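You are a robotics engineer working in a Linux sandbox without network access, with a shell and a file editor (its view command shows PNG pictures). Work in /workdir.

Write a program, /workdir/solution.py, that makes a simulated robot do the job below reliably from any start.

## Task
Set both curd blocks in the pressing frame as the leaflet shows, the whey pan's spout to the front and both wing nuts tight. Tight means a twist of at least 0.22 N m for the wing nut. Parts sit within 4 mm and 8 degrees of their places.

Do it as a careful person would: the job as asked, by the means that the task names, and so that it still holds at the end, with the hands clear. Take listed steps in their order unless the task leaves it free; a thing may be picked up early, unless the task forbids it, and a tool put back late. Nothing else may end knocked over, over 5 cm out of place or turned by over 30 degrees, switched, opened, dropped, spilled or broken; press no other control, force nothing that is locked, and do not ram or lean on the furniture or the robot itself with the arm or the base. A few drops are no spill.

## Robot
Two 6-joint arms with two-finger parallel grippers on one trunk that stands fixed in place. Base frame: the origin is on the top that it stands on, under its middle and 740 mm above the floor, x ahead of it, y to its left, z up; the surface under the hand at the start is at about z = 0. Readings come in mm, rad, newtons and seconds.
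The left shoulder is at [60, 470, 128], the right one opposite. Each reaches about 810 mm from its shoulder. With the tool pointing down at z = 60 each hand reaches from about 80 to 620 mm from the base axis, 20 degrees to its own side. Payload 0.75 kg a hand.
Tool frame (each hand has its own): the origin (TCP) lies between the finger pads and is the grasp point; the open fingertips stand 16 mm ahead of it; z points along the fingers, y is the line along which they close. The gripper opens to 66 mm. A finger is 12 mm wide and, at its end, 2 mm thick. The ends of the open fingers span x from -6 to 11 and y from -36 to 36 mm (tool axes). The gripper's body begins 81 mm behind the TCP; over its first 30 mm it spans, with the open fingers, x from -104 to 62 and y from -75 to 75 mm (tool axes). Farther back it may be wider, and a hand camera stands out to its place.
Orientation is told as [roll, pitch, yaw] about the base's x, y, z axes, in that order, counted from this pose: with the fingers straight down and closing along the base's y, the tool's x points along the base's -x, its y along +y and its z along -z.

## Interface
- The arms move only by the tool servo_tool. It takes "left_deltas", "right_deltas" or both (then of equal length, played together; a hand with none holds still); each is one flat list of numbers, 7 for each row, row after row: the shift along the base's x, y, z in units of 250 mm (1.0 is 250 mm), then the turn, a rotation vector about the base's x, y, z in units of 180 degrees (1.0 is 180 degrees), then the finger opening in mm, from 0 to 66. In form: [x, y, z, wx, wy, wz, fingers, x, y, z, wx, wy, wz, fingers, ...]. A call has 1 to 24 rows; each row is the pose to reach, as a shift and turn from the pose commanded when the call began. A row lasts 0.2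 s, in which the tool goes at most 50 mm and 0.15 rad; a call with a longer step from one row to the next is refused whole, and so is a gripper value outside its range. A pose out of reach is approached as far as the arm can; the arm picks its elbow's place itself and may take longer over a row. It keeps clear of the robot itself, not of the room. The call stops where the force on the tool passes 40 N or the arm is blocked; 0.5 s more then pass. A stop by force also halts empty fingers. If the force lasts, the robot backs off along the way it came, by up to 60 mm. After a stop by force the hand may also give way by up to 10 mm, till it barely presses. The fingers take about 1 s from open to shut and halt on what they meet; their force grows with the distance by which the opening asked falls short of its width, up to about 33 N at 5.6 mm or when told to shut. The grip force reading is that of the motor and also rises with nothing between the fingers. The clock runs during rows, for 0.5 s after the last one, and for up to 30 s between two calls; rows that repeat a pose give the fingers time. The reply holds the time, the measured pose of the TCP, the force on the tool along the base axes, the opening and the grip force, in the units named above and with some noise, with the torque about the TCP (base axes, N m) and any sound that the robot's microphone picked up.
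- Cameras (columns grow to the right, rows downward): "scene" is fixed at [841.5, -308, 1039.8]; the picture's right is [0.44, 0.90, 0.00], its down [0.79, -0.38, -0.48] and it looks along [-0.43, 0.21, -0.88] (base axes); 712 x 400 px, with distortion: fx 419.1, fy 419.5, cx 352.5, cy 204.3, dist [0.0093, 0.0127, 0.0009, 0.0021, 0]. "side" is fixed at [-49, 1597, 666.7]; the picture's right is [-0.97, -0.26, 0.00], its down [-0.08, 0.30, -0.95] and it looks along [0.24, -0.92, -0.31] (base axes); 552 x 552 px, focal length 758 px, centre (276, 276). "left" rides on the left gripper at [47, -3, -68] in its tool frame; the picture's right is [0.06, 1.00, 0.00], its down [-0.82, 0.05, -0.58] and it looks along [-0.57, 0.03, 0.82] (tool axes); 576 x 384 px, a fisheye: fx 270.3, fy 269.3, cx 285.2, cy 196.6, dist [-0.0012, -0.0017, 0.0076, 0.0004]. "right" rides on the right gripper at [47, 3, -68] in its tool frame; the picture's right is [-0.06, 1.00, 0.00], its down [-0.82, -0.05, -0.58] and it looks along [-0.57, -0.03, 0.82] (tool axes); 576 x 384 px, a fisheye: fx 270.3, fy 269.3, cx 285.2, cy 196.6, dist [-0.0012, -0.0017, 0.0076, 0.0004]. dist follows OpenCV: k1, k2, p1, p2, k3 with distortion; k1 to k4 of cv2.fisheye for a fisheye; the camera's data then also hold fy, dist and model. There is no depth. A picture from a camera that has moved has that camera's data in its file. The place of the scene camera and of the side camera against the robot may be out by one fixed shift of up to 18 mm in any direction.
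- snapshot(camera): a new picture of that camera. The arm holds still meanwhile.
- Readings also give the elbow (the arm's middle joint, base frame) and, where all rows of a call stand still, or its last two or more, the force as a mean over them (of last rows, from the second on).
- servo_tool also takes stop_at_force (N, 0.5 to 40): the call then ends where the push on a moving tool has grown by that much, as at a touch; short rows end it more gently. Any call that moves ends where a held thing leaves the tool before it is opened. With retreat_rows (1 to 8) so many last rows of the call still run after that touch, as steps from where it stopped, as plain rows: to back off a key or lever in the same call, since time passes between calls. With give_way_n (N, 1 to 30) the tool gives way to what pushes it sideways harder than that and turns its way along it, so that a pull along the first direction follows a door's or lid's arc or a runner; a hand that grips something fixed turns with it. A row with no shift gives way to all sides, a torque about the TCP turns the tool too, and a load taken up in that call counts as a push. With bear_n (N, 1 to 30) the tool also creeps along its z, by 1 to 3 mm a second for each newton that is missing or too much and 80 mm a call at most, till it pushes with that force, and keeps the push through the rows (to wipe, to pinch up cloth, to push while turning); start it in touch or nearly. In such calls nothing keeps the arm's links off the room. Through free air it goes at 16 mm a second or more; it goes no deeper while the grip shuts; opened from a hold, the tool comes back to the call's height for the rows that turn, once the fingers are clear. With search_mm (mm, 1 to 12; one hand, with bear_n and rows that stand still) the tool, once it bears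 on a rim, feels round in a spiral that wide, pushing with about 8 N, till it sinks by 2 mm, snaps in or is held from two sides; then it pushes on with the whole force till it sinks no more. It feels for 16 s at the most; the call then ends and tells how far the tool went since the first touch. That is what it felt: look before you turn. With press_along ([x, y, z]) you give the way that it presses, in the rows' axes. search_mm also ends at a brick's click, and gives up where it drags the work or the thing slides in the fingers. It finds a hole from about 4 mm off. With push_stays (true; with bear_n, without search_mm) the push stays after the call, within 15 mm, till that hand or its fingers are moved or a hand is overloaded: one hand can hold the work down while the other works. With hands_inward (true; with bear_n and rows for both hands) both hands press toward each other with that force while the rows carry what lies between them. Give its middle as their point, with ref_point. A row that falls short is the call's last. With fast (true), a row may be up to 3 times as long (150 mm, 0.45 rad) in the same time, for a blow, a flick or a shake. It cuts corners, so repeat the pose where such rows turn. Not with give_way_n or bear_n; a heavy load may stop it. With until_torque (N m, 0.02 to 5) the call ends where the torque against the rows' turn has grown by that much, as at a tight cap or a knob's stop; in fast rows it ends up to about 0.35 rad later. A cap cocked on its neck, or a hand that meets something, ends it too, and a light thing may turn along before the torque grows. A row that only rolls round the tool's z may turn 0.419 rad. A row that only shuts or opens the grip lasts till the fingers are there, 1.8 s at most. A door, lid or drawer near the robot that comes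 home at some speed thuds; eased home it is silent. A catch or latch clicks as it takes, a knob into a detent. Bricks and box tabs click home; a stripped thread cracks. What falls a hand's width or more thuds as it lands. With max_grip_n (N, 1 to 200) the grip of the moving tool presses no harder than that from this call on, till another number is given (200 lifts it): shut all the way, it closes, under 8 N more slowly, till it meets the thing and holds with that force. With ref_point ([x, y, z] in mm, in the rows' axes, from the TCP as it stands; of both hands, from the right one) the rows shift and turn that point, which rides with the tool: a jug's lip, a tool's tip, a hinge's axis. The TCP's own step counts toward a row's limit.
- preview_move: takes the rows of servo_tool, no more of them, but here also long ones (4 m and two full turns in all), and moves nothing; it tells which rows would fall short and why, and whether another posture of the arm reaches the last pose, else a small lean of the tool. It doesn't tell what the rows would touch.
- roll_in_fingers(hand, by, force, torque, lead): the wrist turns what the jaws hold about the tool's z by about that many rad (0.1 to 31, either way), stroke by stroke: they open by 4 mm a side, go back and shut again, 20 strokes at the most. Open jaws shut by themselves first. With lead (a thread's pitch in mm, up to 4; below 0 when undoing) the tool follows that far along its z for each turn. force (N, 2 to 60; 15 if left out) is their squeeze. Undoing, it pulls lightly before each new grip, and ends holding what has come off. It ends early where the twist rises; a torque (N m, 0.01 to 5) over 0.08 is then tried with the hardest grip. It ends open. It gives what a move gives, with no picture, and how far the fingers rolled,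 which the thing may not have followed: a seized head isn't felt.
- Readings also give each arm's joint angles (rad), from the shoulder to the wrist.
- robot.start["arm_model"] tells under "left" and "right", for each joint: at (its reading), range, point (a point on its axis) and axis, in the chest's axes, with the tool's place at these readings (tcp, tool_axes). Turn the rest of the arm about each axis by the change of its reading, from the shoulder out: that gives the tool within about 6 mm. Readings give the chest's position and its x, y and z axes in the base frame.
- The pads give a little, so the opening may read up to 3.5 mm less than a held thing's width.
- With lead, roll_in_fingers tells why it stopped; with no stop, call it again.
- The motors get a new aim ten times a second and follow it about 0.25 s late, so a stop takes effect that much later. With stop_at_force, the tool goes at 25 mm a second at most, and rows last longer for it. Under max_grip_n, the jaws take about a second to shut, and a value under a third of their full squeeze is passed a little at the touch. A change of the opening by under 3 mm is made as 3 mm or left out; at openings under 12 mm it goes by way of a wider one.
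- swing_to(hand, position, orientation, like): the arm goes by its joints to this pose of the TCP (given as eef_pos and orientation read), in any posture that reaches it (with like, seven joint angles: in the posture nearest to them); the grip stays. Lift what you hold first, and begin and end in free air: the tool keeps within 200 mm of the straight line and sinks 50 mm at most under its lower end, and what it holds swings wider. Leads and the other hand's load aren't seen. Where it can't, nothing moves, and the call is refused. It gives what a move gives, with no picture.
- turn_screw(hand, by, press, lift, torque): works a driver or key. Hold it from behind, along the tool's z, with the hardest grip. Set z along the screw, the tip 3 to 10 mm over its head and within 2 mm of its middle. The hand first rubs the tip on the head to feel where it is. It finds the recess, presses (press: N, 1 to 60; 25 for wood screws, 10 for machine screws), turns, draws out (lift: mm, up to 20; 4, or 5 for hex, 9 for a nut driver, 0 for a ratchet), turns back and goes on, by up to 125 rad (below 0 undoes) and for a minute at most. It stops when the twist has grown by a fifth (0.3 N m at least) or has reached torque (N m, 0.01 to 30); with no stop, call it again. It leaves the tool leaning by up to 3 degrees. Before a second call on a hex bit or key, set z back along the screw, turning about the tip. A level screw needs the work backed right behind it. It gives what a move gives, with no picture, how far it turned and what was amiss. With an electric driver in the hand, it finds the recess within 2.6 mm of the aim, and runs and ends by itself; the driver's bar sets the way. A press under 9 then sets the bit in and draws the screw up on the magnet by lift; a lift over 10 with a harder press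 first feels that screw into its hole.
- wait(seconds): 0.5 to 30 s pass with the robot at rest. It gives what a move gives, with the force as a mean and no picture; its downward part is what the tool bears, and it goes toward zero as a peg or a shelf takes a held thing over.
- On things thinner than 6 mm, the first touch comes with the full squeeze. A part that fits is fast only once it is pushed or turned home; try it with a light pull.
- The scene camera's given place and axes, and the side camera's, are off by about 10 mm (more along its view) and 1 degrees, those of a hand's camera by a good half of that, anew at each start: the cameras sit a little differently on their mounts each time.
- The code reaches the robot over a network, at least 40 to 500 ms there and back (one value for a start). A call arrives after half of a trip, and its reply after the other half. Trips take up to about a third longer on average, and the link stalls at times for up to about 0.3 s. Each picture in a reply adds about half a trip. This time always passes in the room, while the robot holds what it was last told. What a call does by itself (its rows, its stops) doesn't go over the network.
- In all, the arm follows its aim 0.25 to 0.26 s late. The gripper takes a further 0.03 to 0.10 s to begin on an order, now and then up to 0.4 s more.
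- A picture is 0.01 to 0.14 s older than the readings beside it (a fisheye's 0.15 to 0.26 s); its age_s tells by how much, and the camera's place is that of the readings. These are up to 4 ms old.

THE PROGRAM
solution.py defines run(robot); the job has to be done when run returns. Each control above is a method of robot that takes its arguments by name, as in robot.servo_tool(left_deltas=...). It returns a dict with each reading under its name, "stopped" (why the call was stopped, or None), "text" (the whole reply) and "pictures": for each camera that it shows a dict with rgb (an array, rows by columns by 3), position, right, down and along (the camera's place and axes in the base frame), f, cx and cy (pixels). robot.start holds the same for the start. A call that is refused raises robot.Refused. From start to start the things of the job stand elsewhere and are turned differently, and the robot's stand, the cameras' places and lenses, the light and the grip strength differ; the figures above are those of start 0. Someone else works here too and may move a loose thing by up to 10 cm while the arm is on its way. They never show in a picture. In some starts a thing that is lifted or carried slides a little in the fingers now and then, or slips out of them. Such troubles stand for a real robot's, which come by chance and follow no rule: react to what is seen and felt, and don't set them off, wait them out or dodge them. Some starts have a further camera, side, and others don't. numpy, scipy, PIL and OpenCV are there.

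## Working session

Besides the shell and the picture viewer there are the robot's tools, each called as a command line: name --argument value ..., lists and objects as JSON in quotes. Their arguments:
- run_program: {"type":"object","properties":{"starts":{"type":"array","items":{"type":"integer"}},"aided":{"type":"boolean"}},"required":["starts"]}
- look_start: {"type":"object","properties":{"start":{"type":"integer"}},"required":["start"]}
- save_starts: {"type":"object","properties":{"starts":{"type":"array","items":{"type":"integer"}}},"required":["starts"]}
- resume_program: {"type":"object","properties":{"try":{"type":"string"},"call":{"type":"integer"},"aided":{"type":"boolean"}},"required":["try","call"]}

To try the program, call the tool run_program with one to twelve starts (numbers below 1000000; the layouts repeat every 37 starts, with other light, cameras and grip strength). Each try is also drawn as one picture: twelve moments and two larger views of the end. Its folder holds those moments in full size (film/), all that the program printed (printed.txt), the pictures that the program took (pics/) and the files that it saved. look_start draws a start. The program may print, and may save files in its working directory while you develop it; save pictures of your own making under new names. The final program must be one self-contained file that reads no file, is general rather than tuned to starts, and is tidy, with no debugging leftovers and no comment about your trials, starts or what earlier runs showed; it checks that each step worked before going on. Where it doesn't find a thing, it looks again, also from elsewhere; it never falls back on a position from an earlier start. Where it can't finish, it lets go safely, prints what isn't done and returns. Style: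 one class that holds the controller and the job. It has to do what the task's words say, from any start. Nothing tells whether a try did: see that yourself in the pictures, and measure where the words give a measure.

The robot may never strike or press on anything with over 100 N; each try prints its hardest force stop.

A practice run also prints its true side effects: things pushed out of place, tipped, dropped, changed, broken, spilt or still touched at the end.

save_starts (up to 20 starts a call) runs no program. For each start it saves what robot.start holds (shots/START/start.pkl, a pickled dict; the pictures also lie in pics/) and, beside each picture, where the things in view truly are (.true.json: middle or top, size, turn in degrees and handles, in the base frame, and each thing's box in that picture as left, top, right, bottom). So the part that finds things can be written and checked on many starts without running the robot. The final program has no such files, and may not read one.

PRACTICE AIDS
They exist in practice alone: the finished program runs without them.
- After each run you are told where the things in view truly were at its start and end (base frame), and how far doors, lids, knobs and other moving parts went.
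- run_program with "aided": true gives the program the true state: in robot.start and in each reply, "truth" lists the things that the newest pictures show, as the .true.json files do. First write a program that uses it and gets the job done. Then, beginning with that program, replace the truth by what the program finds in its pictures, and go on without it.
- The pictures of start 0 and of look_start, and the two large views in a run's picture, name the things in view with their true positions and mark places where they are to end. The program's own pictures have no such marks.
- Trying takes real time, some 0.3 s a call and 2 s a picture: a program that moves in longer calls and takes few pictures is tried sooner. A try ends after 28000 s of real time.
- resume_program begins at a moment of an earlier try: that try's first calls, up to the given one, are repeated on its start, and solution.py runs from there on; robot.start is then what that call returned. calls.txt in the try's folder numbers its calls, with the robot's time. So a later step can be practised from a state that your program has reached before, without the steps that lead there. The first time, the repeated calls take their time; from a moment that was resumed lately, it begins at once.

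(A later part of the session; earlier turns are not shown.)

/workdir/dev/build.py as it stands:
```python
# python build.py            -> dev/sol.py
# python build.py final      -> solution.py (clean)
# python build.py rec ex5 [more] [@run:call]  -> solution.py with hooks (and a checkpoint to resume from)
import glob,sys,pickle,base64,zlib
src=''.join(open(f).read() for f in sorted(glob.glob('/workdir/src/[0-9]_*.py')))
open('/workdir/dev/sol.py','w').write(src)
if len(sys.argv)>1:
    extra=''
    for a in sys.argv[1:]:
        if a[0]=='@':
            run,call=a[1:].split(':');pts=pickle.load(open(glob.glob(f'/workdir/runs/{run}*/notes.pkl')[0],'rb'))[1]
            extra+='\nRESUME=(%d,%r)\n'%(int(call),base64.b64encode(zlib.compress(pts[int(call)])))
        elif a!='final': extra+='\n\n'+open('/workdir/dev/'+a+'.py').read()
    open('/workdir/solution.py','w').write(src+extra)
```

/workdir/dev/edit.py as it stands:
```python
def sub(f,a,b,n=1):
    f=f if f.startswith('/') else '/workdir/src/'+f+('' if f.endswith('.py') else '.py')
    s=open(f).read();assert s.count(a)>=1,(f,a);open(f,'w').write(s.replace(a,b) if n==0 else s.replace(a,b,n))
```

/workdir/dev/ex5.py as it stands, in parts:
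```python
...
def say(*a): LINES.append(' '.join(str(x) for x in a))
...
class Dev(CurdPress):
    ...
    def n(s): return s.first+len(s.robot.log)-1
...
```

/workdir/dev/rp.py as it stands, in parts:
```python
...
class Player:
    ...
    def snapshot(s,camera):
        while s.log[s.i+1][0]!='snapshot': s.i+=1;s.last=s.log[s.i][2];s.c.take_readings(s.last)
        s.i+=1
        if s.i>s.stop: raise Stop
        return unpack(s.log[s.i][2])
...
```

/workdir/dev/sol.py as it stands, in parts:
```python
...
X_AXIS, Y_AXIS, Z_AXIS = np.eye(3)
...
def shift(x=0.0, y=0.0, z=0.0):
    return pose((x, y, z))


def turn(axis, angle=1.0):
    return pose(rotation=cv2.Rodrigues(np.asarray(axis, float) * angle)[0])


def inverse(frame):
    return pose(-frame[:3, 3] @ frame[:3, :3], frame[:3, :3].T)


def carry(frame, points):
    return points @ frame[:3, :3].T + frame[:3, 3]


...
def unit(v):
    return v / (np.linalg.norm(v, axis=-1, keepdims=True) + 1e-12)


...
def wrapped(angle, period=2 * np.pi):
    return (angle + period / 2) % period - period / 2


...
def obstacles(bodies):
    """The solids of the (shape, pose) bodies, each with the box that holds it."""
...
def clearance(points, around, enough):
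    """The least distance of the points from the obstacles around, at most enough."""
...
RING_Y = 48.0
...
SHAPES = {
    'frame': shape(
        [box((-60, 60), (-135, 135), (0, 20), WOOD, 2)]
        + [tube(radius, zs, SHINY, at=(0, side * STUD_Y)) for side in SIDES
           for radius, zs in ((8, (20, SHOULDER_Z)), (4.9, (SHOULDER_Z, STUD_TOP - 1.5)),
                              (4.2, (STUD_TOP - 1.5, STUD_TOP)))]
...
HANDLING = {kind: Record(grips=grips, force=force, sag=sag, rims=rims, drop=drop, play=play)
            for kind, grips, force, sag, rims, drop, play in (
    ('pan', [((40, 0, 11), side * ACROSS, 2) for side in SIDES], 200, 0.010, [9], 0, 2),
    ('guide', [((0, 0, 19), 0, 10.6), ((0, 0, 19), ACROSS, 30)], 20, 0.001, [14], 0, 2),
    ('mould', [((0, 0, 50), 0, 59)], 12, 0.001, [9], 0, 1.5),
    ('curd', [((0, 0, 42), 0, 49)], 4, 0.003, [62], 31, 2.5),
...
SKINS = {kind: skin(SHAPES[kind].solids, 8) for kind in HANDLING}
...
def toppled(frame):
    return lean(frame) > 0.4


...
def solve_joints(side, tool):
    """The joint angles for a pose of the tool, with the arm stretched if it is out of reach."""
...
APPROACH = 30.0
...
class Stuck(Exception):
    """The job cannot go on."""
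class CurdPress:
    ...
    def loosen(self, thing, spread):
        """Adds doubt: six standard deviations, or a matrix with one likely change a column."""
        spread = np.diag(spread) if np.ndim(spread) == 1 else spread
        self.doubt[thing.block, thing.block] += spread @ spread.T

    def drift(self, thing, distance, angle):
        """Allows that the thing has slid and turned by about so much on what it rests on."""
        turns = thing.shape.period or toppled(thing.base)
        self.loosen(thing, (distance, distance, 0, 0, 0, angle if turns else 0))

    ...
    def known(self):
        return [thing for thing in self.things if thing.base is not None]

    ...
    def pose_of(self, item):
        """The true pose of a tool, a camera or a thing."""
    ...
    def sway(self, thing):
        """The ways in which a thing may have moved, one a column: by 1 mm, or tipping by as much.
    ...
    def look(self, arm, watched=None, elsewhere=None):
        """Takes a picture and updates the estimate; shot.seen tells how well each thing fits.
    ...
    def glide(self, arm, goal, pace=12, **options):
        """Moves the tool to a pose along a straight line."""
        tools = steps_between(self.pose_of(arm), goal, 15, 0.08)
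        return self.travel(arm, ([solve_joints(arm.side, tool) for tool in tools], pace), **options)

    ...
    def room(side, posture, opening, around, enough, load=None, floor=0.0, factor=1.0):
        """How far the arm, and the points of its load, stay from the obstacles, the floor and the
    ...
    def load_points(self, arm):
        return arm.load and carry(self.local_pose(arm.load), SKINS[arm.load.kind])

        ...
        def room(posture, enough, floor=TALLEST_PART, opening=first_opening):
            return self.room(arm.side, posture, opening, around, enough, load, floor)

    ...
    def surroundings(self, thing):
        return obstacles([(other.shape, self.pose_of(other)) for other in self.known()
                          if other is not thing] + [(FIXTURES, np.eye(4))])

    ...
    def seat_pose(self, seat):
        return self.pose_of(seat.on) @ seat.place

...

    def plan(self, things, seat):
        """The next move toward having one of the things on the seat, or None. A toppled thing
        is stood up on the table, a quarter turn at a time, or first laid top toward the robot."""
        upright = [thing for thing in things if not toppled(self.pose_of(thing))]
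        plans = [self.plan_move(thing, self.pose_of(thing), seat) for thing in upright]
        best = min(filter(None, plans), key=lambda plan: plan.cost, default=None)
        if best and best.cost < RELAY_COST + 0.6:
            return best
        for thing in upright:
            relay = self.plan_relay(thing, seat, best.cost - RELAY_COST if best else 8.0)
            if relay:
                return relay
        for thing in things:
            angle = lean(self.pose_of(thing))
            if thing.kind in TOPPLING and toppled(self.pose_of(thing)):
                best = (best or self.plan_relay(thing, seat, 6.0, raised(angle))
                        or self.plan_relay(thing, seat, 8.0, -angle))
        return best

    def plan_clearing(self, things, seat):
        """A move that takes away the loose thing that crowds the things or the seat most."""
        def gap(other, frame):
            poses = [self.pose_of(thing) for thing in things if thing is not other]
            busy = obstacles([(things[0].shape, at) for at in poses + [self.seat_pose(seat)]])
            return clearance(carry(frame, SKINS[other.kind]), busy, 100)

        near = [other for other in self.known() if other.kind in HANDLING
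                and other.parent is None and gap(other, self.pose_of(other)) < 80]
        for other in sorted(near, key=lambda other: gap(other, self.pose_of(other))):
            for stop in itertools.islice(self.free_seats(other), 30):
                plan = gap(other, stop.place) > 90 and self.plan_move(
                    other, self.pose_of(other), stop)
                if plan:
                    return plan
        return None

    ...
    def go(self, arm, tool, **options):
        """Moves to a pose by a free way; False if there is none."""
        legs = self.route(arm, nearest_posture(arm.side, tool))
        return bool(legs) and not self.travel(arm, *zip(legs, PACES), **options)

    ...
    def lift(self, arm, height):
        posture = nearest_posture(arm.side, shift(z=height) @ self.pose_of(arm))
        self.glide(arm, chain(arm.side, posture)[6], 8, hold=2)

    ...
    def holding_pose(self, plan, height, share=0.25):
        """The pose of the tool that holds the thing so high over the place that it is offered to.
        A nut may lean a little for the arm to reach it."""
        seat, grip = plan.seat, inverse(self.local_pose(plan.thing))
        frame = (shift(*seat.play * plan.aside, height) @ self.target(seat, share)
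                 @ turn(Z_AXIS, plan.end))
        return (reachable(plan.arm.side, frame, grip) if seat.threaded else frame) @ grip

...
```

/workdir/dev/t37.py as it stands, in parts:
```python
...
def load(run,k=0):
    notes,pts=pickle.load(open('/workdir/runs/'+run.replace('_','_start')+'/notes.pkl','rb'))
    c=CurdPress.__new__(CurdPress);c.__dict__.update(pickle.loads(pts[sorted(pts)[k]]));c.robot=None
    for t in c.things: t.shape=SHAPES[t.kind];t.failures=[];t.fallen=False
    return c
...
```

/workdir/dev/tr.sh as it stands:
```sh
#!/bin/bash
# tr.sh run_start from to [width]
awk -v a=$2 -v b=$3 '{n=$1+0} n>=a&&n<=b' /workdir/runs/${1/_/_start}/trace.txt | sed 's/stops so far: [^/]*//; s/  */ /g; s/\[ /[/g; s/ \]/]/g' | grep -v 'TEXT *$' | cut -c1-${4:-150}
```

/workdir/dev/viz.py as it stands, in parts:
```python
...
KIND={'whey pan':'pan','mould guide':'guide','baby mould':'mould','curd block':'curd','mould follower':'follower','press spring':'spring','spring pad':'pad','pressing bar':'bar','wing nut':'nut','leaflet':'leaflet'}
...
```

```bash
cd /workdir/dev; python - <<'E'
from edit import sub
sub('6_skills','''    def target(self, seat, share):
        """The seat, shifted by up to a share of its play toward its true place in the frame."""
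        frame, target = self.pose_of(self.frame), self.seat_pose(seat)
        if seat.on is None or seat.on is self.frame:
            return target
        x, y, _ = carry(inverse(frame), target[:3, 3])
        way = frame[:3, :2] @ (-x, -wrapped(y, RING_Y))
        return shift(*unit(way) * min(np.linalg.norm(way), share * seat.play)) @ target
''','''    def way_home(self, seat):
        """The shift that would bring a seat on a loose part to its true place in the frame."""
        frame = self.pose_of(self.frame)
        x, y, _ = carry(inverse(frame), self.seat_pose(seat)[:3, 3])
        return frame[:3, :2] @ (-x, -wrapped(y, RING_Y))

    def target(self, seat, share):
        """The seat, shifted by up to a share of its play toward its true place in the frame."""
        if seat.on is None or seat.on is self.frame:
            return self.seat_pose(seat)
        way = self.way_home(seat)
        way = unit(way) * min(np.linalg.norm(way), share * seat.play)
        return shift(*way) @ self.seat_pose(seat)
''')
sub('6_skills','''    def sinks_home(self, plan):
        """Lowers the held thing the rest of its way; False if something holds it up."""
        def goal():
            return self.holding_pose(plan, plan.seat.drop, 0.6)

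''','''    def centre_mould(self, plan):
        """The fall of a curd may shift its mould. The follower, held in the mould's mouth,
        pushes it back to its place."""
        arm, seat = plan.arm, plan.seat
        for _ in range(3):
            way = self.way_home(seat)
            if np.linalg.norm(way) < OFF_CENTRE:
                break
            home = shift(*way) @ self.holding_pose(plan, seat.drop + 4, 0)
            for tool in (shift(*unit(way) * seat.play) @ home, home):
                self.glide(arm, tool, 3, hold=2, touching=True)
            self.drift(seat.on, 1.5, 0)
            self.look(arm, plan.thing)

    def sinks_home(self, plan):
        """Lowers the held thing the rest of its way; False if something holds it up."""
        def goal():
            return self.holding_pose(plan, plan.seat.drop, 0.6)

        if plan.thing.kind == 'follower' and plan.seat.on:
            self.centre_mould(plan)
''')
sub('6_skills','''        left = self.pose_of(thing)
        for height in (APPROACH + 10, 35):
''','''        left = self.pose_of(thing)
        if thing.kind == 'curd' and seat.on:
            self.drift(seat.on, 1.5, 0)
        for height in (APPROACH + 10, 35):
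''')
sub('3_sight','''# The bar's holes''','''# A filled mould that stands farther than this from its place is pushed back.
OFF_CENTRE = 1.2

# The bar's holes''')
E
cat > ex15.py <<'E'
_install=Dev.install
def _peek(s,arm,tag):
    rep=s.robot.snapshot(camera=arm.side);F=s.pose_of(s.frame);c0=np.array([220,-90])+50*np.round((F[:2,3]-(220,-90))/50);r=[]
    for t in rep.get('truth',()):
        x,y=np.array(t['centre'][:2])-c0;z=t['centre'][2];k={'mould guide':'g','baby mould':'m','curd block':'c','mould follower':'f'}.get(t['name'])
        if k and abs(x)<25 and abs(y)<60 and 20<z<125:
            r.append(k+('' if k=='g' else 'RL'[int(y>0)])+'=%d,%d'%(x,y-(0 if k=='g' else 48*np.sign(y)))+(',z%d'%z if k in'cf' and z not in(51,92) else '')+(' t%d'%t['tilt'] if t['tilt'] else ''))
    side='RL'[int((inverse(F)@s.seat_pose(s.cur.seat))[1,3]>0)]
    say(s.n(),'PEEK',tag,' '.join(sorted(a for a in r if a[1] in side+'=')),'| est %.1f %.1f'%tuple(-s.way_home(s.cur.seat)[:2]))
_centre=Dev.centre_mould
def centre_mould(s,plan):
    _peek(s,plan.arm,'before');n=s.n();_centre(s,plan)
    if s.n()>n: _peek(s,plan.arm,'  pushed x%d'%((s.n()-n)//3))
_release=Dev.release
def release(s,arm,seat):
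    k=arm.load.kind;r=_release(s,arm,seat)
    if k=='follower' and seat.on: _peek(s,arm,'  end')
    return r
def install(s,kind,*a,**k):
    if kind=='spring': raise Stuck('enough')
    return _install(s,kind,*a,**k)
Dev.install=install;Dev.centre_mould=centre_mould;Dev.release=release
E
python build.py rec ex5 ex15
```

```text
(no output)
```

run_program --starts '[64,93,50,86,58,60]' --aided true

```text
start 64: the program ran to its end; ended at 441 s after 271 calls; force stops 0; side effects: none; picture: runs/042_start64/film.png
truly, at the start (base frame, mm): whey pan middle [161.0, 162.0, 9.0], turned -78.0 degrees; mould guide middle [321.0, 186.0, 15.0], turned -110.0 degrees; baby mould middle [657.0, -380.0, 33.0], turned 60.0 degrees; curd block middle [332.0, -239.0, 23.0], turned -75.0 degrees; mould follower middle [244.0, -320.0, 18.0], turned 2.0 degrees; press spring middle [349.0, -330.0, 20.0], turned -114.0 degrees; spring pad middle [466.0, 448.0, 9.0], turned -15.0 degrees; baby mould middle [436.0, -487.0, 33.0], turned -127.0 degrees; curd block middle [454.0, -347.0, 23.0], turned 43.0 degrees; mould follower middle [225.0, -418.0, 18.0], turned 155.0 degrees; press spring middle [452.0, -220.0, 20.0], turned -160.0 degrees; spring pad middle [364.0, 364.0, 9.0], turned -63.0 degrees; pressing bar middle [515.0, 254.0, 9.0], turned -87.0 degrees; wing nut middle [239.0, -195.0, 13.0], turned -58.0 degrees; wing nut middle [136.0, -294.0, 13.0], turned -106.0 degrees; leaflet middle [675.0, -69.0, 133.0], turned -88.0 degrees
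truly, at the end (base frame, mm): whey pan middle [354.0, -39.0, 29.0], turned -90.0 degrees; mould guide middle [370.0, -40.0, 39.0], turned 91.0 degrees; baby mould middle [369.0, -88.0, 57.0], turned 1.0 degrees; curd block middle [370.0, -88.0, 51.0], turned -56.0 degrees; mould follower middle [369.0, 7.0, 92.0], turned 18.0 degrees; press spring middle [349.0, -330.0, 20.0], turned -114.0 degrees; spring pad middle [466.0, 448.0, 9.0], turned -15.0 degrees; baby mould middle [370.0, 7.0, 57.0], turned -67.0 degrees; curd block middle [370.0, 7.0, 51.0], turned 89.0 degrees; mould follower middle [369.0, -88.0, 92.0], turned -175.0 degrees; press spring middle [452.0, -220.0, 20.0], turned -160.0 degrees; spring pad middle [364.0, 364.0, 9.0], turned -63.0 degrees; pressing bar middle [515.0, 254.0, 9.0], turned -87.0 degrees; wing nut middle [239.0, -195.0, 13.0], turned -58.0 degrees; wing nut middle [136.0, -294.0, 13.0], turned -106.0 degrees
Not done, as enough. Not in place: bar, spring, spring, pad, pad, nut, nut. Wing nuts not tight: 2.
calls 271 cpu 39 8 0

start 93: the program ran to its end; ended at 570 s after 280 calls; force stops 0; side effects: none; picture: runs/042_start93/film.png
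truly, at the start (base frame, mm): whey pan middle [260.0, 296.0, 9.0], turned -101.0 degrees; mould guide middle [443.0, 234.0, 15.0], turned -65.0 degrees; baby mould middle [520.0, -255.0, 33.0], turned 115.0 degrees; curd block middle [394.0, -198.0, 23.0], turned -60.0 degrees; mould follower middle [244.0, 43.0, 18.0], turned -92.0 degrees; press spring middle [216.0, -347.0, 20.0], turned 70.0 degrees; spring pad middle [282.0, 488.0, 9.0], turned 94.0 degrees; baby mould middle [691.0, -349.0, 33.0], turned 17.0 degrees; curd block middle [418.0, -342.0, 23.0], turned -92.0 degrees; mould follower middle [289.0, -379.0, 18.0], turned -177.0 degrees; press spring middle [628.0, -278.0, 20.0], turned 67.0 degrees; spring pad middle [444.0, 471.0, 9.0], turned 142.0 degrees; pressing bar middle [551.0, 279.0, 9.0], turned -90.0 degrees; wing nut middle [175.0, -140.0, 13.0], turned 22.0 degrees; wing nut middle [240.0, -232.0, 13.0], turned -91.0 degrees
truly, at the end (base frame, mm): whey pan middle [354.0, 10.0, 29.0], turned -90.0 degrees; mould guide middle [370.0, 10.0, 39.0], turned 90.0 degrees; baby mould middle [370.0, 57.0, 57.0], turned 146.0 degrees; curd block middle [370.0, 58.0, 51.0], turned -18.0 degrees; mould follower middle [371.0, 58.0, 92.0], turned -77.0 degrees; press spring middle [216.0, -347.0, 20.0], turned 70.0 degrees; spring pad middle [282.0, 488.0, 9.0], turned 94.0 degrees; baby mould middle [370.0, -39.0, 57.0], turned -14.0 degrees; curd block middle [371.0, -37.0, 51.0], turned -58.0 degrees; mould follower middle [370.0, -38.0, 92.0], turned -134.0 degrees; press spring middle [628.0, -278.0, 20.0], turned 67.0 degrees; spring pad middle [444.0, 471.0, 9.0], turned 142.0 degrees; pressing bar middle [551.0, 279.0, 9.0],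 turned -90.0 degrees; wing nut middle [175.0, -140.0, 13.0], turned 22.0 degrees; wing nut middle [240.0, -232.0, 13.0], turned -91.0 degrees
Not done, as enough. Not in place: bar, spring, spring, pad, pad, nut, nut. Wing nuts not tight: 2.
calls 280 cpu 42 8 0

start 50: the program ran to its end; ended at 417 s after 240 calls; force stops 0; side effects: none; picture: runs/042_start50/film.png
truly, at the start (base frame, mm): whey pan middle [175.0, 181.0, 9.0], turned -56.0 degrees; mould guide middle [359.0, 224.0, 15.0], turned -78.0 degrees; baby mould middle [549.0, -352.0, 33.0], turned -85.0 degrees; curd block middle [511.0, -159.0, 23.0], turned -107.0 degrees; mould follower middle [284.0, -47.0, 18.0], turned -110.0 degrees; press spring middle [183.0, -280.0, 20.0], turned 28.0 degrees; spring pad middle [303.0, 398.0, 9.0], turned -13.0 degrees; baby mould middle [290.0, -499.0, 33.0], turned -136.0 degrees; curd block middle [410.0, -310.0, 23.0], turned 177.0 degrees; mould follower middle [246.0, -165.0, 18.0], turned -154.0 degrees; press spring middle [232.0, -334.0, 20.0], turned -46.0 degrees; spring pad middle [376.0, 461.0, 9.0], turned -100.0 degrees; pressing bar middle [535.0, 201.0, 9.0], turned -87.0 degrees; wing nut middle [319.0, -327.0, 13.0], turned -22.0 degrees; wing nut middle [315.0, -415.0, 13.0], turned -85.0 degrees; leaflet middle [684.0, -71.0, 133.0], turned -92.0 degrees
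truly, at the end (base frame, mm): whey pan middle [352.0, -40.0, 29.0], turned -90.0 degrees; mould guide middle [369.0, -40.0, 39.0], turned 91.0 degrees; baby mould middle [368.0, 7.0, 57.0], turned -43.0 degrees; curd block middle [366.0, 7.0, 51.0], turned -81.0 degrees; mould follower middle [371.0, -87.0, 92.0], turned -81.0 degrees; press spring middle [183.0, -280.0, 20.0], turned 28.0 degrees; spring pad middle [303.0, 398.0, 9.0], turned -13.0 degrees; baby mould middle [370.0, -87.0, 57.0], turned -75.0 degrees; curd block middle [368.0, -88.0, 51.0], turned -165.0 degrees; mould follower middle [369.0, 8.0, 92.0], turned -155.0 degrees; press spring middle [232.0, -334.0, 20.0], turned -46.0 degrees; spring pad middle [376.0, 461.0, 9.0], turned -100.0 degrees; pressing bar middle [535.0, 201.0, 9.0], turned -87.0 degrees; wing nut middle [319.0, -327.0, 13.0], turned -22.0 degrees; wing nut middle [315.0, -415.0, 13.0], turned -85.0 degrees
Not done, as enough. Not in place: bar, spring, spring, pad, pad, nut, nut. Wing nuts not tight: 2.
calls 240 cpu 36 8 0

start 86: the program ran to its end; ended at 428 s after 243 calls; force stops 0; side effects: none; picture: runs/042_start86/film.png
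truly, at the start (base frame, mm): whey pan middle [279.0, 220.0, 9.0], turned -98.0 degrees; mould guide middle [425.0, 185.0, 15.0], turned -87.0 degrees; baby mould middle [322.0, -375.0, 33.0], turned 106.0 degrees; curd block middle [332.0, -294.0, 23.0], turned -83.0 degrees; mould follower middle [509.0, -29.0, 18.0], turned -60.0 degrees; press spring middle [295.0, -220.0, 20.0], turned -36.0 degrees; spring pad middle [117.0, 6.0, 9.0], turned 123.0 degrees; baby mould middle [551.0, -481.0, 33.0], turned 159.0 degrees; curd block middle [414.0, -365.0, 23.0], turned -87.0 degrees; mould follower middle [272.0, -26.0, 18.0], turned 134.0 degrees; press spring middle [324.0, -449.0, 20.0], turned -61.0 degrees; spring pad middle [458.0, 355.0, 9.0], turned -14.0 degrees; pressing bar middle [528.0, 195.0, 9.0], turned -93.0 degrees; wing nut middle [143.0, -204.0, 13.0], turned -112.0 degrees; wing nut middle [238.0, -233.0, 13.0], turned -82.0 degrees
truly, at the end (base frame, mm): whey pan middle [354.0, -41.0, 29.0], turned -90.0 degrees; mould guide middle [370.0, -40.0, 39.0], turned 90.0 degrees; baby mould middle [370.0, 7.0, 57.0], turned 134.0 degrees; curd block middle [370.0, 7.0, 51.0], turned -71.0 degrees; mould follower middle [368.0, -88.0, 92.0], turned -121.0 degrees; press spring middle [295.0, -220.0, 20.0], turned -36.0 degrees; spring pad middle [117.0, 6.0, 9.0], turned 123.0 degrees; baby mould middle [369.0, -88.0, 57.0], turned -170.0 degrees; curd block middle [369.0, -86.0, 51.0], turned -54.0 degrees; mould follower middle [371.0, 7.0, 92.0], turned 179.0 degrees; press spring middle [324.0, -449.0, 20.0], turned -61.0 degrees; spring pad middle [458.0, 355.0, 9.0], turned -14.0 degrees; pressing bar middle [528.0, 195.0, 9.0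], turned -93.0 degrees; wing nut middle [143.0, -204.0, 13.0], turned -112.0 degrees; wing nut middle [238.0, -233.0, 13.0], turned -82.0 degrees
Not done, as enough. Not in place: bar, spring, spring, pad, pad, nut, nut. Wing nuts not tight: 2.
calls 243 cpu 34 8 0

start 58: the program ran to its end; ended at 432 s after 223 calls; force stops 0; side effects: none; picture: runs/042_start58/film.png
truly, at the start (base frame, mm): whey pan middle [195.0, 103.0, 9.0], turned -98.0 degrees; mould guide middle [460.0, 247.0, 15.0], turned -20.0 degrees; baby mould middle [464.0, -232.0, 33.0], turned -60.0 degrees; curd block middle [376.0, -259.0, 23.0], turned -114.0 degrees; mould follower middle [231.0, -290.0, 18.0], turned 179.0 degrees; press spring middle [166.0, -189.0, 20.0], turned 27.0 degrees; spring pad middle [306.0, 231.0, 9.0], turned -4.0 degrees; baby mould middle [498.0, -394.0, 33.0], turned 7.0 degrees; curd block middle [409.0, -407.0, 23.0], turned -74.0 degrees; mould follower middle [257.0, -567.0, 18.0], turned 22.0 degrees; press spring middle [304.0, -302.0, 20.0], turned -151.0 degrees; spring pad middle [80.0, 148.0, 9.0], turned -43.0 degrees; pressing bar middle [438.0, -17.0, 9.0], turned -99.0 degrees; wing nut middle [177.0, -322.0, 13.0], turned -94.0 degrees; wing nut middle [317.0, -406.0, 13.0], turned 39.0 degrees; leaflet middle [632.0, -105.0, 133.0], turned -92.0 degrees
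truly, at the end (base frame, mm): whey pan middle [303.0, -90.0, 29.0], turned -90.0 degrees; mould guide middle [320.0, -89.0, 39.0], turned -90.0 degrees; baby mould middle [320.0, -40.0, 57.0], turned -29.0 degrees; curd block middle [319.0, -136.0, 51.0], turned -70.0 degrees; mould follower middle [320.0, -138.0, 92.0], turned 149.0 degrees; press spring middle [166.0, -189.0, 20.0], turned 27.0 degrees; spring pad middle [306.0, 231.0, 9.0], turned -4.0 degrees; baby mould middle [320.0, -138.0, 57.0], turned 51.0 degrees; curd block middle [320.0, -42.0, 51.0], turned -30.0 degrees; mould follower middle [320.0, -40.0, 92.0], turned 112.0 degrees; press spring middle [304.0, -302.0, 20.0], turned -151.0 degrees; spring pad middle [80.0, 148.0, 9.0], turned -43.0 degrees; pressing bar middle [438.0, -17.0, 9.0], turned -99.0 degrees; wing nut middle [177.0, -322.0, 13.0], turned -94.0 degrees; wing nut middle [317.0, -406.0, 13.0], turned 39.0 degrees
Not done, as enough. Not in place: bar, spring, spring, pad, pad, nut, nut. Wing nuts not tight: 2.
calls 223 cpu 31 8 0

start 60: the program ran to its end; ended at 427 s after 230 calls; force stops 0; side effects: none; picture: runs/042_start60/film.png
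truly, at the start (base frame, mm): whey pan middle [286.0, 217.0, 9.0], turned -90.0 degrees; mould guide middle [405.0, 245.0, 15.0], turned -88.0 degrees; baby mould middle [488.0, -236.0, 33.0], turned -167.0 degrees; curd block middle [370.0, -256.0, 23.0], turned -47.0 degrees; mould follower middle [238.0, -545.0, 18.0], turned -179.0 degrees; press spring middle [122.0, -235.0, 20.0], turned -8.0 degrees; spring pad middle [234.0, 355.0, 9.0], turned 73.0 degrees; baby mould middle [476.0, -106.0, 33.0], turned 152.0 degrees; curd block middle [345.0, -390.0, 23.0], turned 87.0 degrees; mould follower middle [553.0, -350.0, 18.0], turned 70.0 degrees; press spring middle [591.0, -420.0, 20.0], turned 23.0 degrees; spring pad middle [185.0, 193.0, 9.0], turned -105.0 degrees; pressing bar middle [511.0, 144.0, 9.0], turned -89.0 degrees; wing nut middle [207.0, -137.0, 13.0], turned -67.0 degrees; wing nut middle [234.0, -333.0, 13.0], turned -72.0 degrees
truly, at the end (base frame, mm): whey pan middle [353.0, -40.0, 29.0], turned -90.0 degrees; mould guide middle [370.0, -41.0, 39.0], turned 90.0 degrees; baby mould middle [370.0, -89.0, 57.0], turned -153.0 degrees; curd block middle [370.0, -88.0, 51.0], turned -19.0 degrees; mould follower middle [370.0, -88.0, 92.0], turned -104.0 degrees; press spring middle [122.0, -235.0, 20.0], turned -8.0 degrees; spring pad middle [234.0, 355.0, 9.0], turned 73.0 degrees; baby mould middle [370.0, 8.0, 57.0], turned 165.0 degrees; curd block middle [369.0, 7.0, 51.0], turned 132.0 degrees; mould follower middle [370.0, 8.0, 92.0], turned 114.0 degrees; press spring middle [591.0, -420.0, 20.0], turned 23.0 degrees; spring pad middle [185.0, 193.0, 9.0], turned -105.0 degrees; pressing bar middle [511.0, 144.0, 9.0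], turned -89.0 degrees; wing nut middle [207.0, -137.0, 13.0], turned -67.0 degrees; wing nut middle [234.0, -333.0, 13.0], turned -72.0 degrees
Not done, as enough. Not in place: bar, spring, spring, pad, pad, nut, nut. Wing nuts not tight: 2.
calls 230 cpu 34 8 0
```

```bash
cd /workdir; for d in runs/042*; do echo $d; grep PEEK $d/trace.txt; done
```

```text
runs/042_start50
202 PEEK before cL=-2,-2 fL=-2,-1,z103 t4 g=-1,0 mL=-2,-1 | est -1.9 -0.8
206 PEEK   pushed x1 cL=-1,-1 fL=0,0,z100 t4 g=-1,0 mL=-1,0 | est -0.7 0.0
211 PEEK   end cL=-1,-1 fL=0,1 g=-1,0 mL=-1,0 | est -0.7 -0.0
228 PEEK before cR=-5,-1 fR=-2,-1,z101 t2 g=-2,-1 mR=-3,-1 | est -2.5 -0.8
232 PEEK   pushed x1 cR=-1,0 fR=0,0,z100 t2 g=-1,0 mR=0,1 | est 0.4 0.9
239 PEEK   end cR=-2,0 fR=1,1 g=-1,0 mR=0,1 | est 0.3 0.8
runs/042_start58
191 PEEK before cL=-2,-3 fL=-1,0,z102 t2 g=0,-1 mL=-1,-1 | est -1.2 -2.2
195 PEEK   pushed x1 cL=0,0 fL=0,1,z98 t2 g=0,1 mL=1,2 | est 0.6 0.9
200 PEEK   end cL=0,0 fL=0,2 g=0,1 mL=0,2 | est 0.4 0.8
217 PEEK before cR=-1,2 fR=0,0,z102 t1 g=0,1 mR=0,0 | est -0.6 0.0
222 PEEK   end cR=-1,2 fR=0,0 g=0,1 mR=0,0 | est -0.5 0.1
runs/042_start60
195 PEEK before cL=-2,-3 fL=-1,-1,z101 t4 g=-1,-1 mL=-1,-2 | est -1.0 -1.9
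199 PEEK   pushed x1 cL=-1,-1 fL=0,1,z98 t4 g=0,-1 mL=0,0 | est -0.2 0.2
204 PEEK   end cL=-1,-1 fL=0,0 g=0,-1 mL=0,0 | est -0.2 0.1
223 PEEK before cR=0,0 fR=1,0,z100 t2 g=0,-1 mR=0,-1 | est 0.1 -0.9
228 PEEK   end cR=0,0 fR=0,0 g=0,-1 mR=0,-1 | est 0.1 -0.9
runs/042_start64
237 PEEK before cL=-2,-1 fL=-2,0,z100 t3 g=0,0 mL=-2,-1 | est -1.8 -0.3
241 PEEK   pushed x1 cL=0,0 fL=0,0,z98 t3 g=0,0 mL=0,0 | est -0.4 -0.3
246 PEEK   end cL=0,-1 fL=-1,-1 g=0,0 mL=0,-1 | est -0.3 -0.4
264 PEEK before cR=0,0 fR=-1,0,z100 t2 g=0,0 mR=-1,0 | est -0.7 0.2
269 PEEK   end cR=0,0 fR=-1,0 g=0,0 mR=-1,0 | est -0.6 0.2
runs/042_start86
204 PEEK before cL=0,-2 fL=0,-1,z100 t4 g=0,0 mL=0,-1 | est -0.1 -1.3
208 PEEK   pushed x1 cL=0,-1 fL=1,-1,z98 t4 g=0,0 mL=0,-1 | est 0.3 -0.0
213 PEEK   end cL=0,-1 fL=1,-1 g=0,0 mL=0,-1 | est 0.4 -0.2
236 PEEK before cR=-1,2 fR=-1,0,z102 t3 g=0,0 mR=-1,0 | est -0.4 0.7
241 PEEK   end cR=-1,2 fR=-2,0 g=0,0 mR=-1,0 | est -0.7 0.7
runs/042_start93
248 PEEK before cL=0,0 fL=1,-1,z103 t1 g=0,0 mL=0,-1 | est -0.6 -0.2
253 PEEK   end cL=0,0 fL=1,0 g=0,0 mL=0,-1 | est -0.5 -0.3
274 PEEK before cR=1,1 fR=0,-1,z95 t3 g=0,0 mR=0,-1 | est -0.2 -0.7
279 PEEK   end cR=1,1 fR=0,0 g=0,0 mR=0,-1 | est -0.2 -0.7
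```

```bash
cd /workdir/dev; python t68.py 042 50 5 6 7 | cut -c1-130 | tail -48
```

```text
173 PUT [-22.3 18.9 -9.6 8.9] 
175 r curd sup 0.97 rel [3.9 5.4 213.6]  M -0.7,0.6/-1.9,-0.9 
177 r curd sup 1.00 rel [0.2 0.7 78.7]  M -0.8,0.4/-1.9,-1.0 
178 g [0.2 -0.7 0.4] [0.1 0.1 -0.1] F [0.2 1.8 1.4] w 43.7 
179 r curd sup 0.97 rel [0.5 -0.3 66.9]  M -0.9,0.3/-1.9,-1.0 cR=0,0,z118
180 g [-0.3 0.4 0.5] [-0.1 -0.1 -0.1] F [1.6 0.7 2.1] w 43.7 
181 r curd sup 1.00 rel [0.1 0. 56.5]  M -1.0,0.2/-1.9,-1.0 cR=-1,0,z108 t1
182 g [-0.5 0. -0.3] [-0.1 -0.1 -0.2] F [1.2 1.3 1.1] w 43.7 
183 fingers 64 -> 63.7 F [1. 2.9 2.3] 
184 g [0.9 0.4 0.3] [0.1 0.2 -0.1] F [-0.4 -0.1 -3.5] w 63.7 
185 shows curd True mR=-2,0 cR=-4,-1
193 PUT [-22.9 18.5 -5.9 8.2] 
195 r follower sup 0.98 rel [0.1 -0.2 46.3]  M -2.1,0.2/-1.9,-1.0 
197 r follower sup 0.97 rel [0.3 -0.2 31.8]  M -2.1,0.2/-2.0,-1.1 fL=-2,-1,z124 t4
198 g [0.3 0.1 -2.9] [-0.2 0.2 0.1] F [2.4 1.7 1.8] w 18.9 
199 r follower sup 0.93 rel [0.4 0.2 17.8]  M -2.1,0.2/-2.0,-1.2 fL=-1,0,z110 t4
200 g [-0. -0.4 0.7] [-0.2 0.1 0.] F [3. 3.2 0.7] w 18.9 
201 r follower sup 0.96 rel [0.2 -0.4 10.8]  M -2.1,0.2/-1.9,-1.2 fL=-1,-1,z103 t4
202 PEEK before cL=-2,-2 fL=-2,-1,z103 t4 g=-1,0 mL=-2,-1 | est -1.9 - 
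203 g [-0.8 1.3 -0.] [0.2 -0. 0.1] F [-4.7 -5.8 -1.6] w 18.9 
204 g [-0.8 -0.7 2.2] [0.2 -0. 0.1] F [6.3 10.7 1.2] w 18.9 
205 r follower sup 0.97 rel [-0.2 -0.9 7.8]  M -2.1,0.1/-0.7,-0.3 mL=-1,0 cL=-1,-1 fL=0,0,z99 t4
206 PEEK pushed x1 cL=-1,-1 fL=0,0,z100 t4 g=-1,0 mL=-1,0 | est -0.7 0 
207 g [0.1 0.2 0.4] [0.1 -0.2 0.] F [-3.7 -8.4 -0.8] w 18.9 
208 fingers 34 -> 33.9 F [-2.8 -4.3 -2.1] 
209 g [-0.5 -0.8 -3.5] [-0.1 0.1 0.1] F [-5.3 -8.4 -3.5] w 33. 
210 r follower sup 0.81 rel [0.4 0.1 0.1]  M -2.1,0.1/-0.7,-0.4 fL=0,1
211 PEEK end cL=-1,-1 fL=0,1 g=-1,0 mL=-1,0 | est -0.7 -0.0 
219 PUT [-21.9 20.2 -7.7 10.4] 
221 r follower sup 0.96 rel [2.5 0.5 76.2]  M -2.3,-0.2/-1.0,-0.6 p=-1,0 g=-2,-1 mL=-2,-1 cL=-4,-2 mR=-3,-1 cR=-5,-1 fL=-1,0
223 r follower sup 0.90 rel [-0.9 0.6 28.7]  M -2.5,-0.4/-1.1,-0.7 fR=-3,0,z120 t3
224 g [-0.2 0.6 -0.2] [0. -0.1 -0.1] F [0.7 2.6 2.2] w 18.8 
225 r follower sup 0.91 rel [0. 1. 20.1]  M -2.7,-0.6/-1.3,-0.8 fR=-2,1,z112 t2
226 g [0.1 -0.6 -0.2] [0. -0.1 -0.] F [1. 1.5 2.] w 18.8 
227 r follower sup 0.74 rel [0.4 -0.2 9.9]  M -2.8,-0.7/-1.4,-0.8 fR=-2,-1,z102 t2
228 PEEK before cR=-5,-1 fR=-2,-1,z101 t2 g=-2,-1 mR=-3,-1 | est -2.5  
229 g [0.1 2.2 1.5] [0.1 -0.2 -0.] F [-6.3 -7.6 -2.3] w 18.8 
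230 g [-0.1 -0.1 2.8] [0.4 -0.2 -0.] F [5.7 8.2 0.4] w 18.8 
231 r follower sup 0.94 rel [-0.5 -0.9 8.5]  M 0.2,1.0/-1.5,-0.7 g=-1,0 cL=-4,-1 fR=0,0,z100 t2 mR=0,1 cR=-1,0
232 PEEK pushed x1 cR=-1,0 fR=0,0,z100 t2 g=-1,0 mR=0,1 | est 0.4 0.9 
233 g [-0.6 -1.3 -1.2] [-0.2 0.1 0.1] F [-2.4 -3.4 0.1] w 18.8 
234 g [-0.9 -1. -0.7] [-0.3 0.2 0.1] F [-2.9 -3.7 -0.8] w 18.8 
235 g [0.2 0.7 -0.] [0.1 -0.2 0.1] F [-4.2 -2.1 -0.2] w 18.8 
236 fingers 34 -> 33.7 F [-0.6 -1.7 -0.5] 
237 g [0.1 -0.3 2.2] [0.2 -0.4 -0.3] F [-1.3 -0.2 -3.6] w 33.7 
238 r follower sup 0.90 rel [0.3 0.5 0.1]  M 0.1,0.9/-1.6,-0.7 fR=1,1 cR=-2,0
239 PEEK end cR=-2,0 fR=1,1 g=-1,0 mR=0,1 | est 0.3 0.8 
```

```bash
cd /workdir/dev; ./tr.sh 042_50 211 221 140; python - <<'E'
import pickle
log=pickle.load(open('/workdir/runs/042_start50/log.pkl','rb'))
for n in range(150,len(log)):
    tr=[t for t in log[n][2].get('truth',()) if t['name'] in('baby mould','curd block','mould follower','mould guide','whey pan') and abs(t['centre'][0]-365)<20 and -100<t['centre'][1]<20]
    if tr and log[n][0]=='snapshot' and n in(158,160,175,185,195,205,210,211,213,215,218,221,223,228,231,239): print(n,'%.0f'%log[n][2].get('clock',0),' '.join('%s(%d,%d,%d y%d)'%(t['name'].split()[-1][:2],*t['centre'],t['yaw']) for t in tr))
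E
sed -n 211,222p ../runs/042_start50/calls.txt | cut -c1-120
```

```text
211 PEEK end cL=-1,-1 fL=0,1 g=-1,0 mL=-1,0 | est -0.7 -0.0
211 CHECKPOINT follower
211 TAKE follower right tilt 0 cost 0.9 lean 0 to 0 [282.6 -47.6 -0.]
 213 look r follower sup 0.98 rel [-84.2 40.8 -74.6] lean 0.2 yaw 15.0 | fr82 pa61 ba78 gu92 mo80 mo99 fo96 fo98
 215 look r follower sup 0.91 rel [-84.1 40.9 -74.6] lean 0.1 yaw 14.9 | fr89 pa67 gu87 mo65 mo93 fo99 fo91
 216 glide err [-0.4 -0.9 -0.8] [-0.2 -0.1 0.1] F [-0.6 1. 2.8] w 33.9 
 217 fingers 0 -> 18.9 F [-1.1 -2.5 4.4]
 218 glide err [-0.1 0.3 -0.] [-0.1 -0. 0.1] F [0.2 -0.8 -6.2] w 18.8 
 219 look r follower sup 0.97 rel [-84.1 39.8 -44.2] lean 1.0 yaw 15.1 inhand [0.2 -0. 1.4] [0. 1.2 0.1] | fr93 pa23 gu14 mo3 fo0 fo97
219 PUT [-21.9 20.2 -7.7 10.4]
 221 look r follower sup 0.96 rel [2.5 0.5 76.2] lean 0.4 yaw 44.9 inhand [-0.2 -0. 1.6] [0.1 0.6 0.1] | fr97 pa93 ba100 gu84 mo79 mo91 fo10
175 0 pa(353,-39,29 y-90) gu(369,-40,39 y90) mo(368,7,57 y-40) bl(368,6,51 y-77) mo(369,-88,57 y-78) bl(372,-85,264 y-168)
185 0 pa(353,-39,29 y-90) gu(369,-40,39 y90) mo(368,7,57 y-40) bl(368,6,51 y-77) mo(368,-88,57 y-78) bl(366,-89,51 y-169)
195 0 pa(353,-39,29 y-90) gu(369,-40,39 y90) mo(368,7,57 y-40) bl(368,6,51 y-77) mo(368,-88,57 y-78) bl(366,-89,51 y-169) fo(368,7,139 y-154)
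205 0 pa(353,-39,29 y-90) gu(369,-40,39 y90) mo(369,8,57 y-42) bl(369,7,51 y-79) mo(368,-88,57 y-78) bl(366,-89,51 y-169) fo(370,8,99 y-154)
210 0 pa(353,-39,29 y-90) gu(369,-40,39 y90) mo(369,8,57 y-42) bl(369,7,51 y-79) mo(368,-88,57 y-78) bl(366,-89,51 y-169) fo(370,9,92 y-154)
211 0 pa(353,-39,29 y-90) gu(369,-40,39 y90) mo(369,8,57 y-42) bl(369,7,51 y-79) mo(368,-88,57 y-78) bl(366,-89,51 y-169) fo(370,9,92 y-154)
213 0 pa(353,-39,29 y-90) gu(369,-40,39 y90) mo(369,8,57 y-42) bl(369,7,51 y-79) mo(368,-88,57 y-78) bl(366,-89,51 y-169) fo(370,9,92 y-154)
215 0 pa(353,-39,29 y-90) gu(369,-40,39 y90) mo(369,8,57 y-42) bl(369,7,51 y-79) mo(368,-88,57 y-78) bl(366,-89,51 y-169) fo(370,9,92 y-154)
221 0 pa(352,-40,29 y-90) gu(368,-41,39 y90) mo(368,7,57 y-43) bl(366,6,51 y-81) fo(371,-88,168 y-81) mo(367,-89,57 y-75) bl(365,-89,51 y-164) fo(369,8,92 y-155)
223 0 pa(352,-40,29 y-90) gu(368,-41,39 y90) mo(368,7,57 y-43) bl(366,6,51 y-81) fo(367,-88,120 y-81) mo(367,-89,57 y-75) bl(365,-89,51 y-164) fo(369,8,92 y-155)
228 0 pa(352,-40,29 y-90) gu(368,-41,39 y90) mo(368,7,57 y-43) bl(366,6,51 y-81) fo(368,-89,101 y-81) mo(367,-89,57 y-75) bl(365,-89,51 y-164) fo(369,8,92 y-155)
231 0 pa(352,-40,29 y-90) gu(369,-40,39 y91) mo(368,7,57 y-43) bl(366,7,51 y-81) fo(370,-88,100 y-81) mo(370,-87,57 y-74) bl(369,-88,51 y-164) fo(369,8,92 y-155)
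239 0 pa(352,-40,29 y-90) gu(369,-40,39 y91) mo(368,7,57 y-43) bl(366,7,51 y-81) fo(371,-87,92 y-81) mo(370,-87,57 y-75) bl(368,-88,51 y-165) fo(369,8,92 y-155)
211 368.1 s snapshot
212 372.8 s servo_tool
213 372.9 s snapshot
214 375.6 s servo_tool
215 375.6 s snapshot
216 378.3 s servo_tool
217 380.1 s servo_tool
218 382.5 s servo_tool
219 382.6 s snapshot
220 387.4 s servo_tool
221 387.5 s snapshot
222 390.2 s servo_tool
```

```bash
cd /workdir/dev; python look.py 042_50 215 219
```

```text
(no output)
```

View /workdir/tmp/look.png

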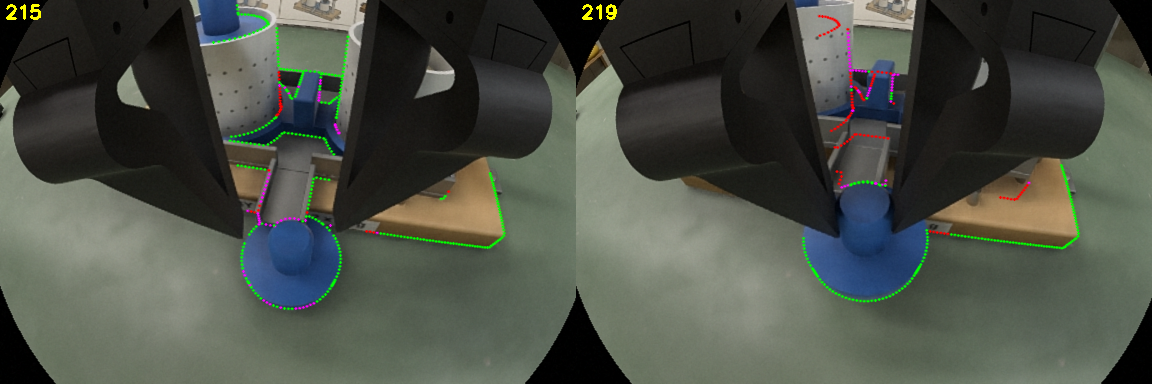

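```bash
cd /workdir/dev; python - <<'E'
from edit import sub
sub('6_skills','''    def take(self, plan):
''','''    def draw_clear(self, arm):
        """Slides the gripped thing out from under whatever it would catch on as it rises."""
        tool, around, load = self.pose_of(arm), self.surroundings(arm.load), self.load_points(arm)

        def merit(way):
            gap = 8
            for step in [shift(*way / 2)] + [shift(*way, up) for up in range(5, 41, 5)]:
                posture = solve_joints(arm.side, step @ tool)
                gap = self.room(arm.side, posture, arm.opening, around, gap, load, floor=-50)
            return gap - 0.05 * np.linalg.norm(way)

        if merit(np.zeros(2)) < 2:
            ways = [length * np.array([np.cos(angle), np.sin(angle)])
                    for length in (10, 20, 30) for angle in np.arange(12) * np.pi / 6]
            way = max([np.zeros(2), *ways], key=merit)
            self.glide(arm, shift(*way) @ tool, 4, hold=2, touching=True)

    def take(self, plan):
''')
sub('6_skills','''        self.loosen(thing, self.sway(thing))
        self.lift(arm, APPROACH)
''','''        self.loosen(thing, self.sway(thing))
        if origin.on is None:
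            self.draw_clear(arm)
        self.lift(arm, APPROACH)
''')
E
python build.py; cat t54.py
```

```text
# offline planning of whole jobs: python t54.py seed movers [layouts]
from rp import *
import json,multiprocessing as mp
F=json.load(open('frames.json'));seed,movers=int(sys.argv[1]),int(sys.argv[2])
class C(CurdPress):
    def search(s,things): pass
    def tighten(s,nut):
        nut.base[2,3]=BAR_TOP
    def setarm(s,a,tool): q=nearest_posture(a.side,tool)-s.joint_errors(a);a.reading=chain(a.side,q)[6];a.joints=q
    def move(s,plan):
        a,t,seat=plan.arm,plan.thing,plan.seat;tag=''
        for b in s.arms: s.setarm(b,s.outlook(b,0,200,0,tilt=0));b.opening=b.fingers=66
        t.base=t.base@turn(Z_AXIS,plan.start);src=shift(z=APPROACH)@s.pose_of(t)@plan.grip.tool
        if not s.route(a,nearest_posture(a.side,src),plan.grip.opening): tag+='!in%s'%s.pose_of(t)[:2,3].round();pickle.dump((s.__dict__|{'robot':None},s.arms.index(a) if 0 else a.side,src),open('../tmp/noroute_%d_%d_%s.pkl'%(seed,s.k,t.kind),'wb'))
        s.setarm(a,src);old=t.base;s.admit(t,inverse(plan.grip.tool),a,np.zeros(6));a.load=t;a.opening=plan.grip.width;a.fingers=0;plan.aside=np.zeros(2)
        goal=s.holding_pose(plan,seat.rims[0]+15)
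        if not s.route(a,nearest_posture(a.side,goal)): tag+='!on'
        if not s.in_reach(plan): tag+='!reach'
        if seat.threaded:
            l=np.degrees(lean(s.holding_pose(plan,0)@DOWNWARD))
            if l>.3: tag+='lean%.1f'%l
        a.load=None;par=seat.on and s.frame;s.admit(t,inverse(s.pose_of(par))@s.seat_pose(seat)@turn(Z_AXIS,plan.end),par,np.zeros(6))
        if tag or seat.on is None or plan.cost>2.2: s.out.append('%s%s%s%.0f(%.1f)%s'%('~'*(seat.on is None)+'c'*s.cleared,t.kind[:2].replace('pa',t.kind[:3]),a.side[0].upper(),np.degrees(lean(plan.grip.tool@DOWNWARD)),plan.cost,tag+'w'*(t.kind=='nut' and plan.grip.width<9)))
        s.cleared=False
        return True
    def plan_clearing(s,*a): s.cleared=True;return super().plan_clearing(*a)
def one(k):
    rng=np.random.default_rng(seed*100+k);c=restore('030_36',28,cls=C);c.out=[];c.k=k;c.cleared=False;c.state[:]=0
    for a in c.arms: c.state[a.offset]=rng.normal(size=6)*JOINT_ERROR*.8
    truth={}
    for f in sorted(glob.glob(f'/workdir/shots/{k}/pics/*.true.json')):
        for x in json.load(open(f))['things']: truth[tuple(x['centre'])]=x
    G=shift(*rng.normal(size=2)*4);c.frame.base=G@shift(*F[str(k)]);c.leaflet.base=G@shift(F[str(k)][0]+305,F[str(k)][1]);todo=c.things[1:]
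    for x in truth.values():
        t=next(t for t in todo if t.kind==KIND[x['name']]);todo=[o for o in todo if o is not t]
        t.base=G@shift(*x['centre'][:2])@turn(Z_AXIS,np.radians(x['yaw']+90))@shift(*-t.shape.middle[:2])
    if [t for t in todo if t.kind!='leaflet']: return '%d: truth lacks %s'%(k,[t.kind for t in todo])
    for i in rng.choice(np.arange(2,len(c.things)),movers,replace=False):
        t=c.things[i]
        for _ in range(50):
            a=rng.uniform(0,6.3);P=shift(*rng.uniform(30,100)*np.array([np.cos(a),np.sin(a)]))@t.base@turn(Z_AXIS,rng.normal()*.2)
            if clearance(carry(P,SKINS[t.kind]),c.surroundings(t),20)>8 and on_table(P[:2,3]): t.base=P;break
    t0=time.time()
    try: c.assemble()
    except Stuck as e:
        c.out.append('STUCK %s %s'%(e,[c.pose_of(t)[:2,3].round() for t in c.things if t.parent is None and t.kind in str(e)]))
    return '%d %s %.0fs: %s'%(k,F[str(k)],time.time()-t0,' '.join(c.out))
if __name__=='__main__':
    with mp.Pool(2) as P:
        for l in P.imap(one,[int(a) for a in sys.argv[3:]] or range(37)): print(l,flush=True)
```

```bash
cd /workdir/dev; export OPENBLAS_NUM_THREADS=1; cat > t69.py <<'E'
# clearance of loose things from the seated pan, standing and rising
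from rp import *
import json
F=json.load(open('frames.json'))
for k in range(37):
    truth={}
    for f in sorted(glob.glob(f'/workdir/shots/{k}/pics/*.true.json')):
        for x in json.load(open(f))['things']: truth[tuple(x['centre'])]=x
    P=shift(*F[str(k)],20);pan=obstacles([(SHAPES['pan'],P)]);r=[]
    for x in truth.values():
        kind=KIND[x['name']]
        if kind in('leaflet','pan'): continue
        T=shift(*x['centre'][:2])@turn(Z_AXIS,np.radians(x['yaw']+90))@shift(*-SHAPES[kind].middle[:2]);pts=carry(T,SKINS[kind])
        g=clearance(carry(P,SKINS['pan']),obstacles([(SHAPES[kind],T)]),30);u=min(clearance(pts+(0,0,z),pan,30) for z in range(0,41,5))
        if u<12: r.append('%s stand %.1f rise %.1f'%(kind,g,u))
    if r: print(k,r)
E
python t69.py
```

```text
11 ['pad stand 9.2 rise 8.8']
12 ['follower stand 8.0 rise 0.0']
13 ['follower stand 1.7 rise -1.0']
15 ['spring stand 5.2 rise 4.7']
25 ['pad stand 11.8 rise 9.0']
```

```bash
cd /workdir/dev; export OPENBLAS_NUM_THREADS=1; python - <<'E'
from edit import sub
sub('5_plan','''        upright = [thing for thing in things if not toppled(self.pose_of(thing))]
''','''        if self.is_blocked(seat, things[0].kind):
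            return None
        upright = [thing for thing in things if not toppled(self.pose_of(thing))]
''')
sub('5_plan','''    def plan(self, things, seat):
''','''    def lying_about(self):
        return [thing for thing in self.known()
                if thing.kind in HANDLING and thing.parent is None and thing.trust > 0]

    def is_blocked(self, seat, kind):
        """Whether a loose thing of another kind stands where a part of this kind is to go."""
        points = carry(self.seat_pose(seat), SKINS[kind])
        return any(clearance(points, obstacles([(other.shape, self.pose_of(other))]), 3) < 3
                   for other in self.lying_about() if other.kind != kind)

    def plan(self, things, seat):
''')
sub('5_plan','''        near = [other for other in self.known() if other.kind in HANDLING
                and other.parent is None and gap(other, self.pose_of(other)) < 80]
''','''        near = [other for other in self.lying_about() if gap(other, self.pose_of(other)) < 80]
''')
E
python build.py; awk 'length>100{print FILENAME": "FNR": "length}' sol.py; python t54.py 0 0 11 12 13 15; python build.py rec ex5
```

```text
11 [320, 10] 6s: 
12 [370, -40] 7s: ~nuR0(0.1)
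13 [370, -40] 7s: ~cfoR0(0.0) ~nuR0(0.1)
15 [370, 60] 9s: ~cuR0(0.1) ~nuR0(0.2)
```

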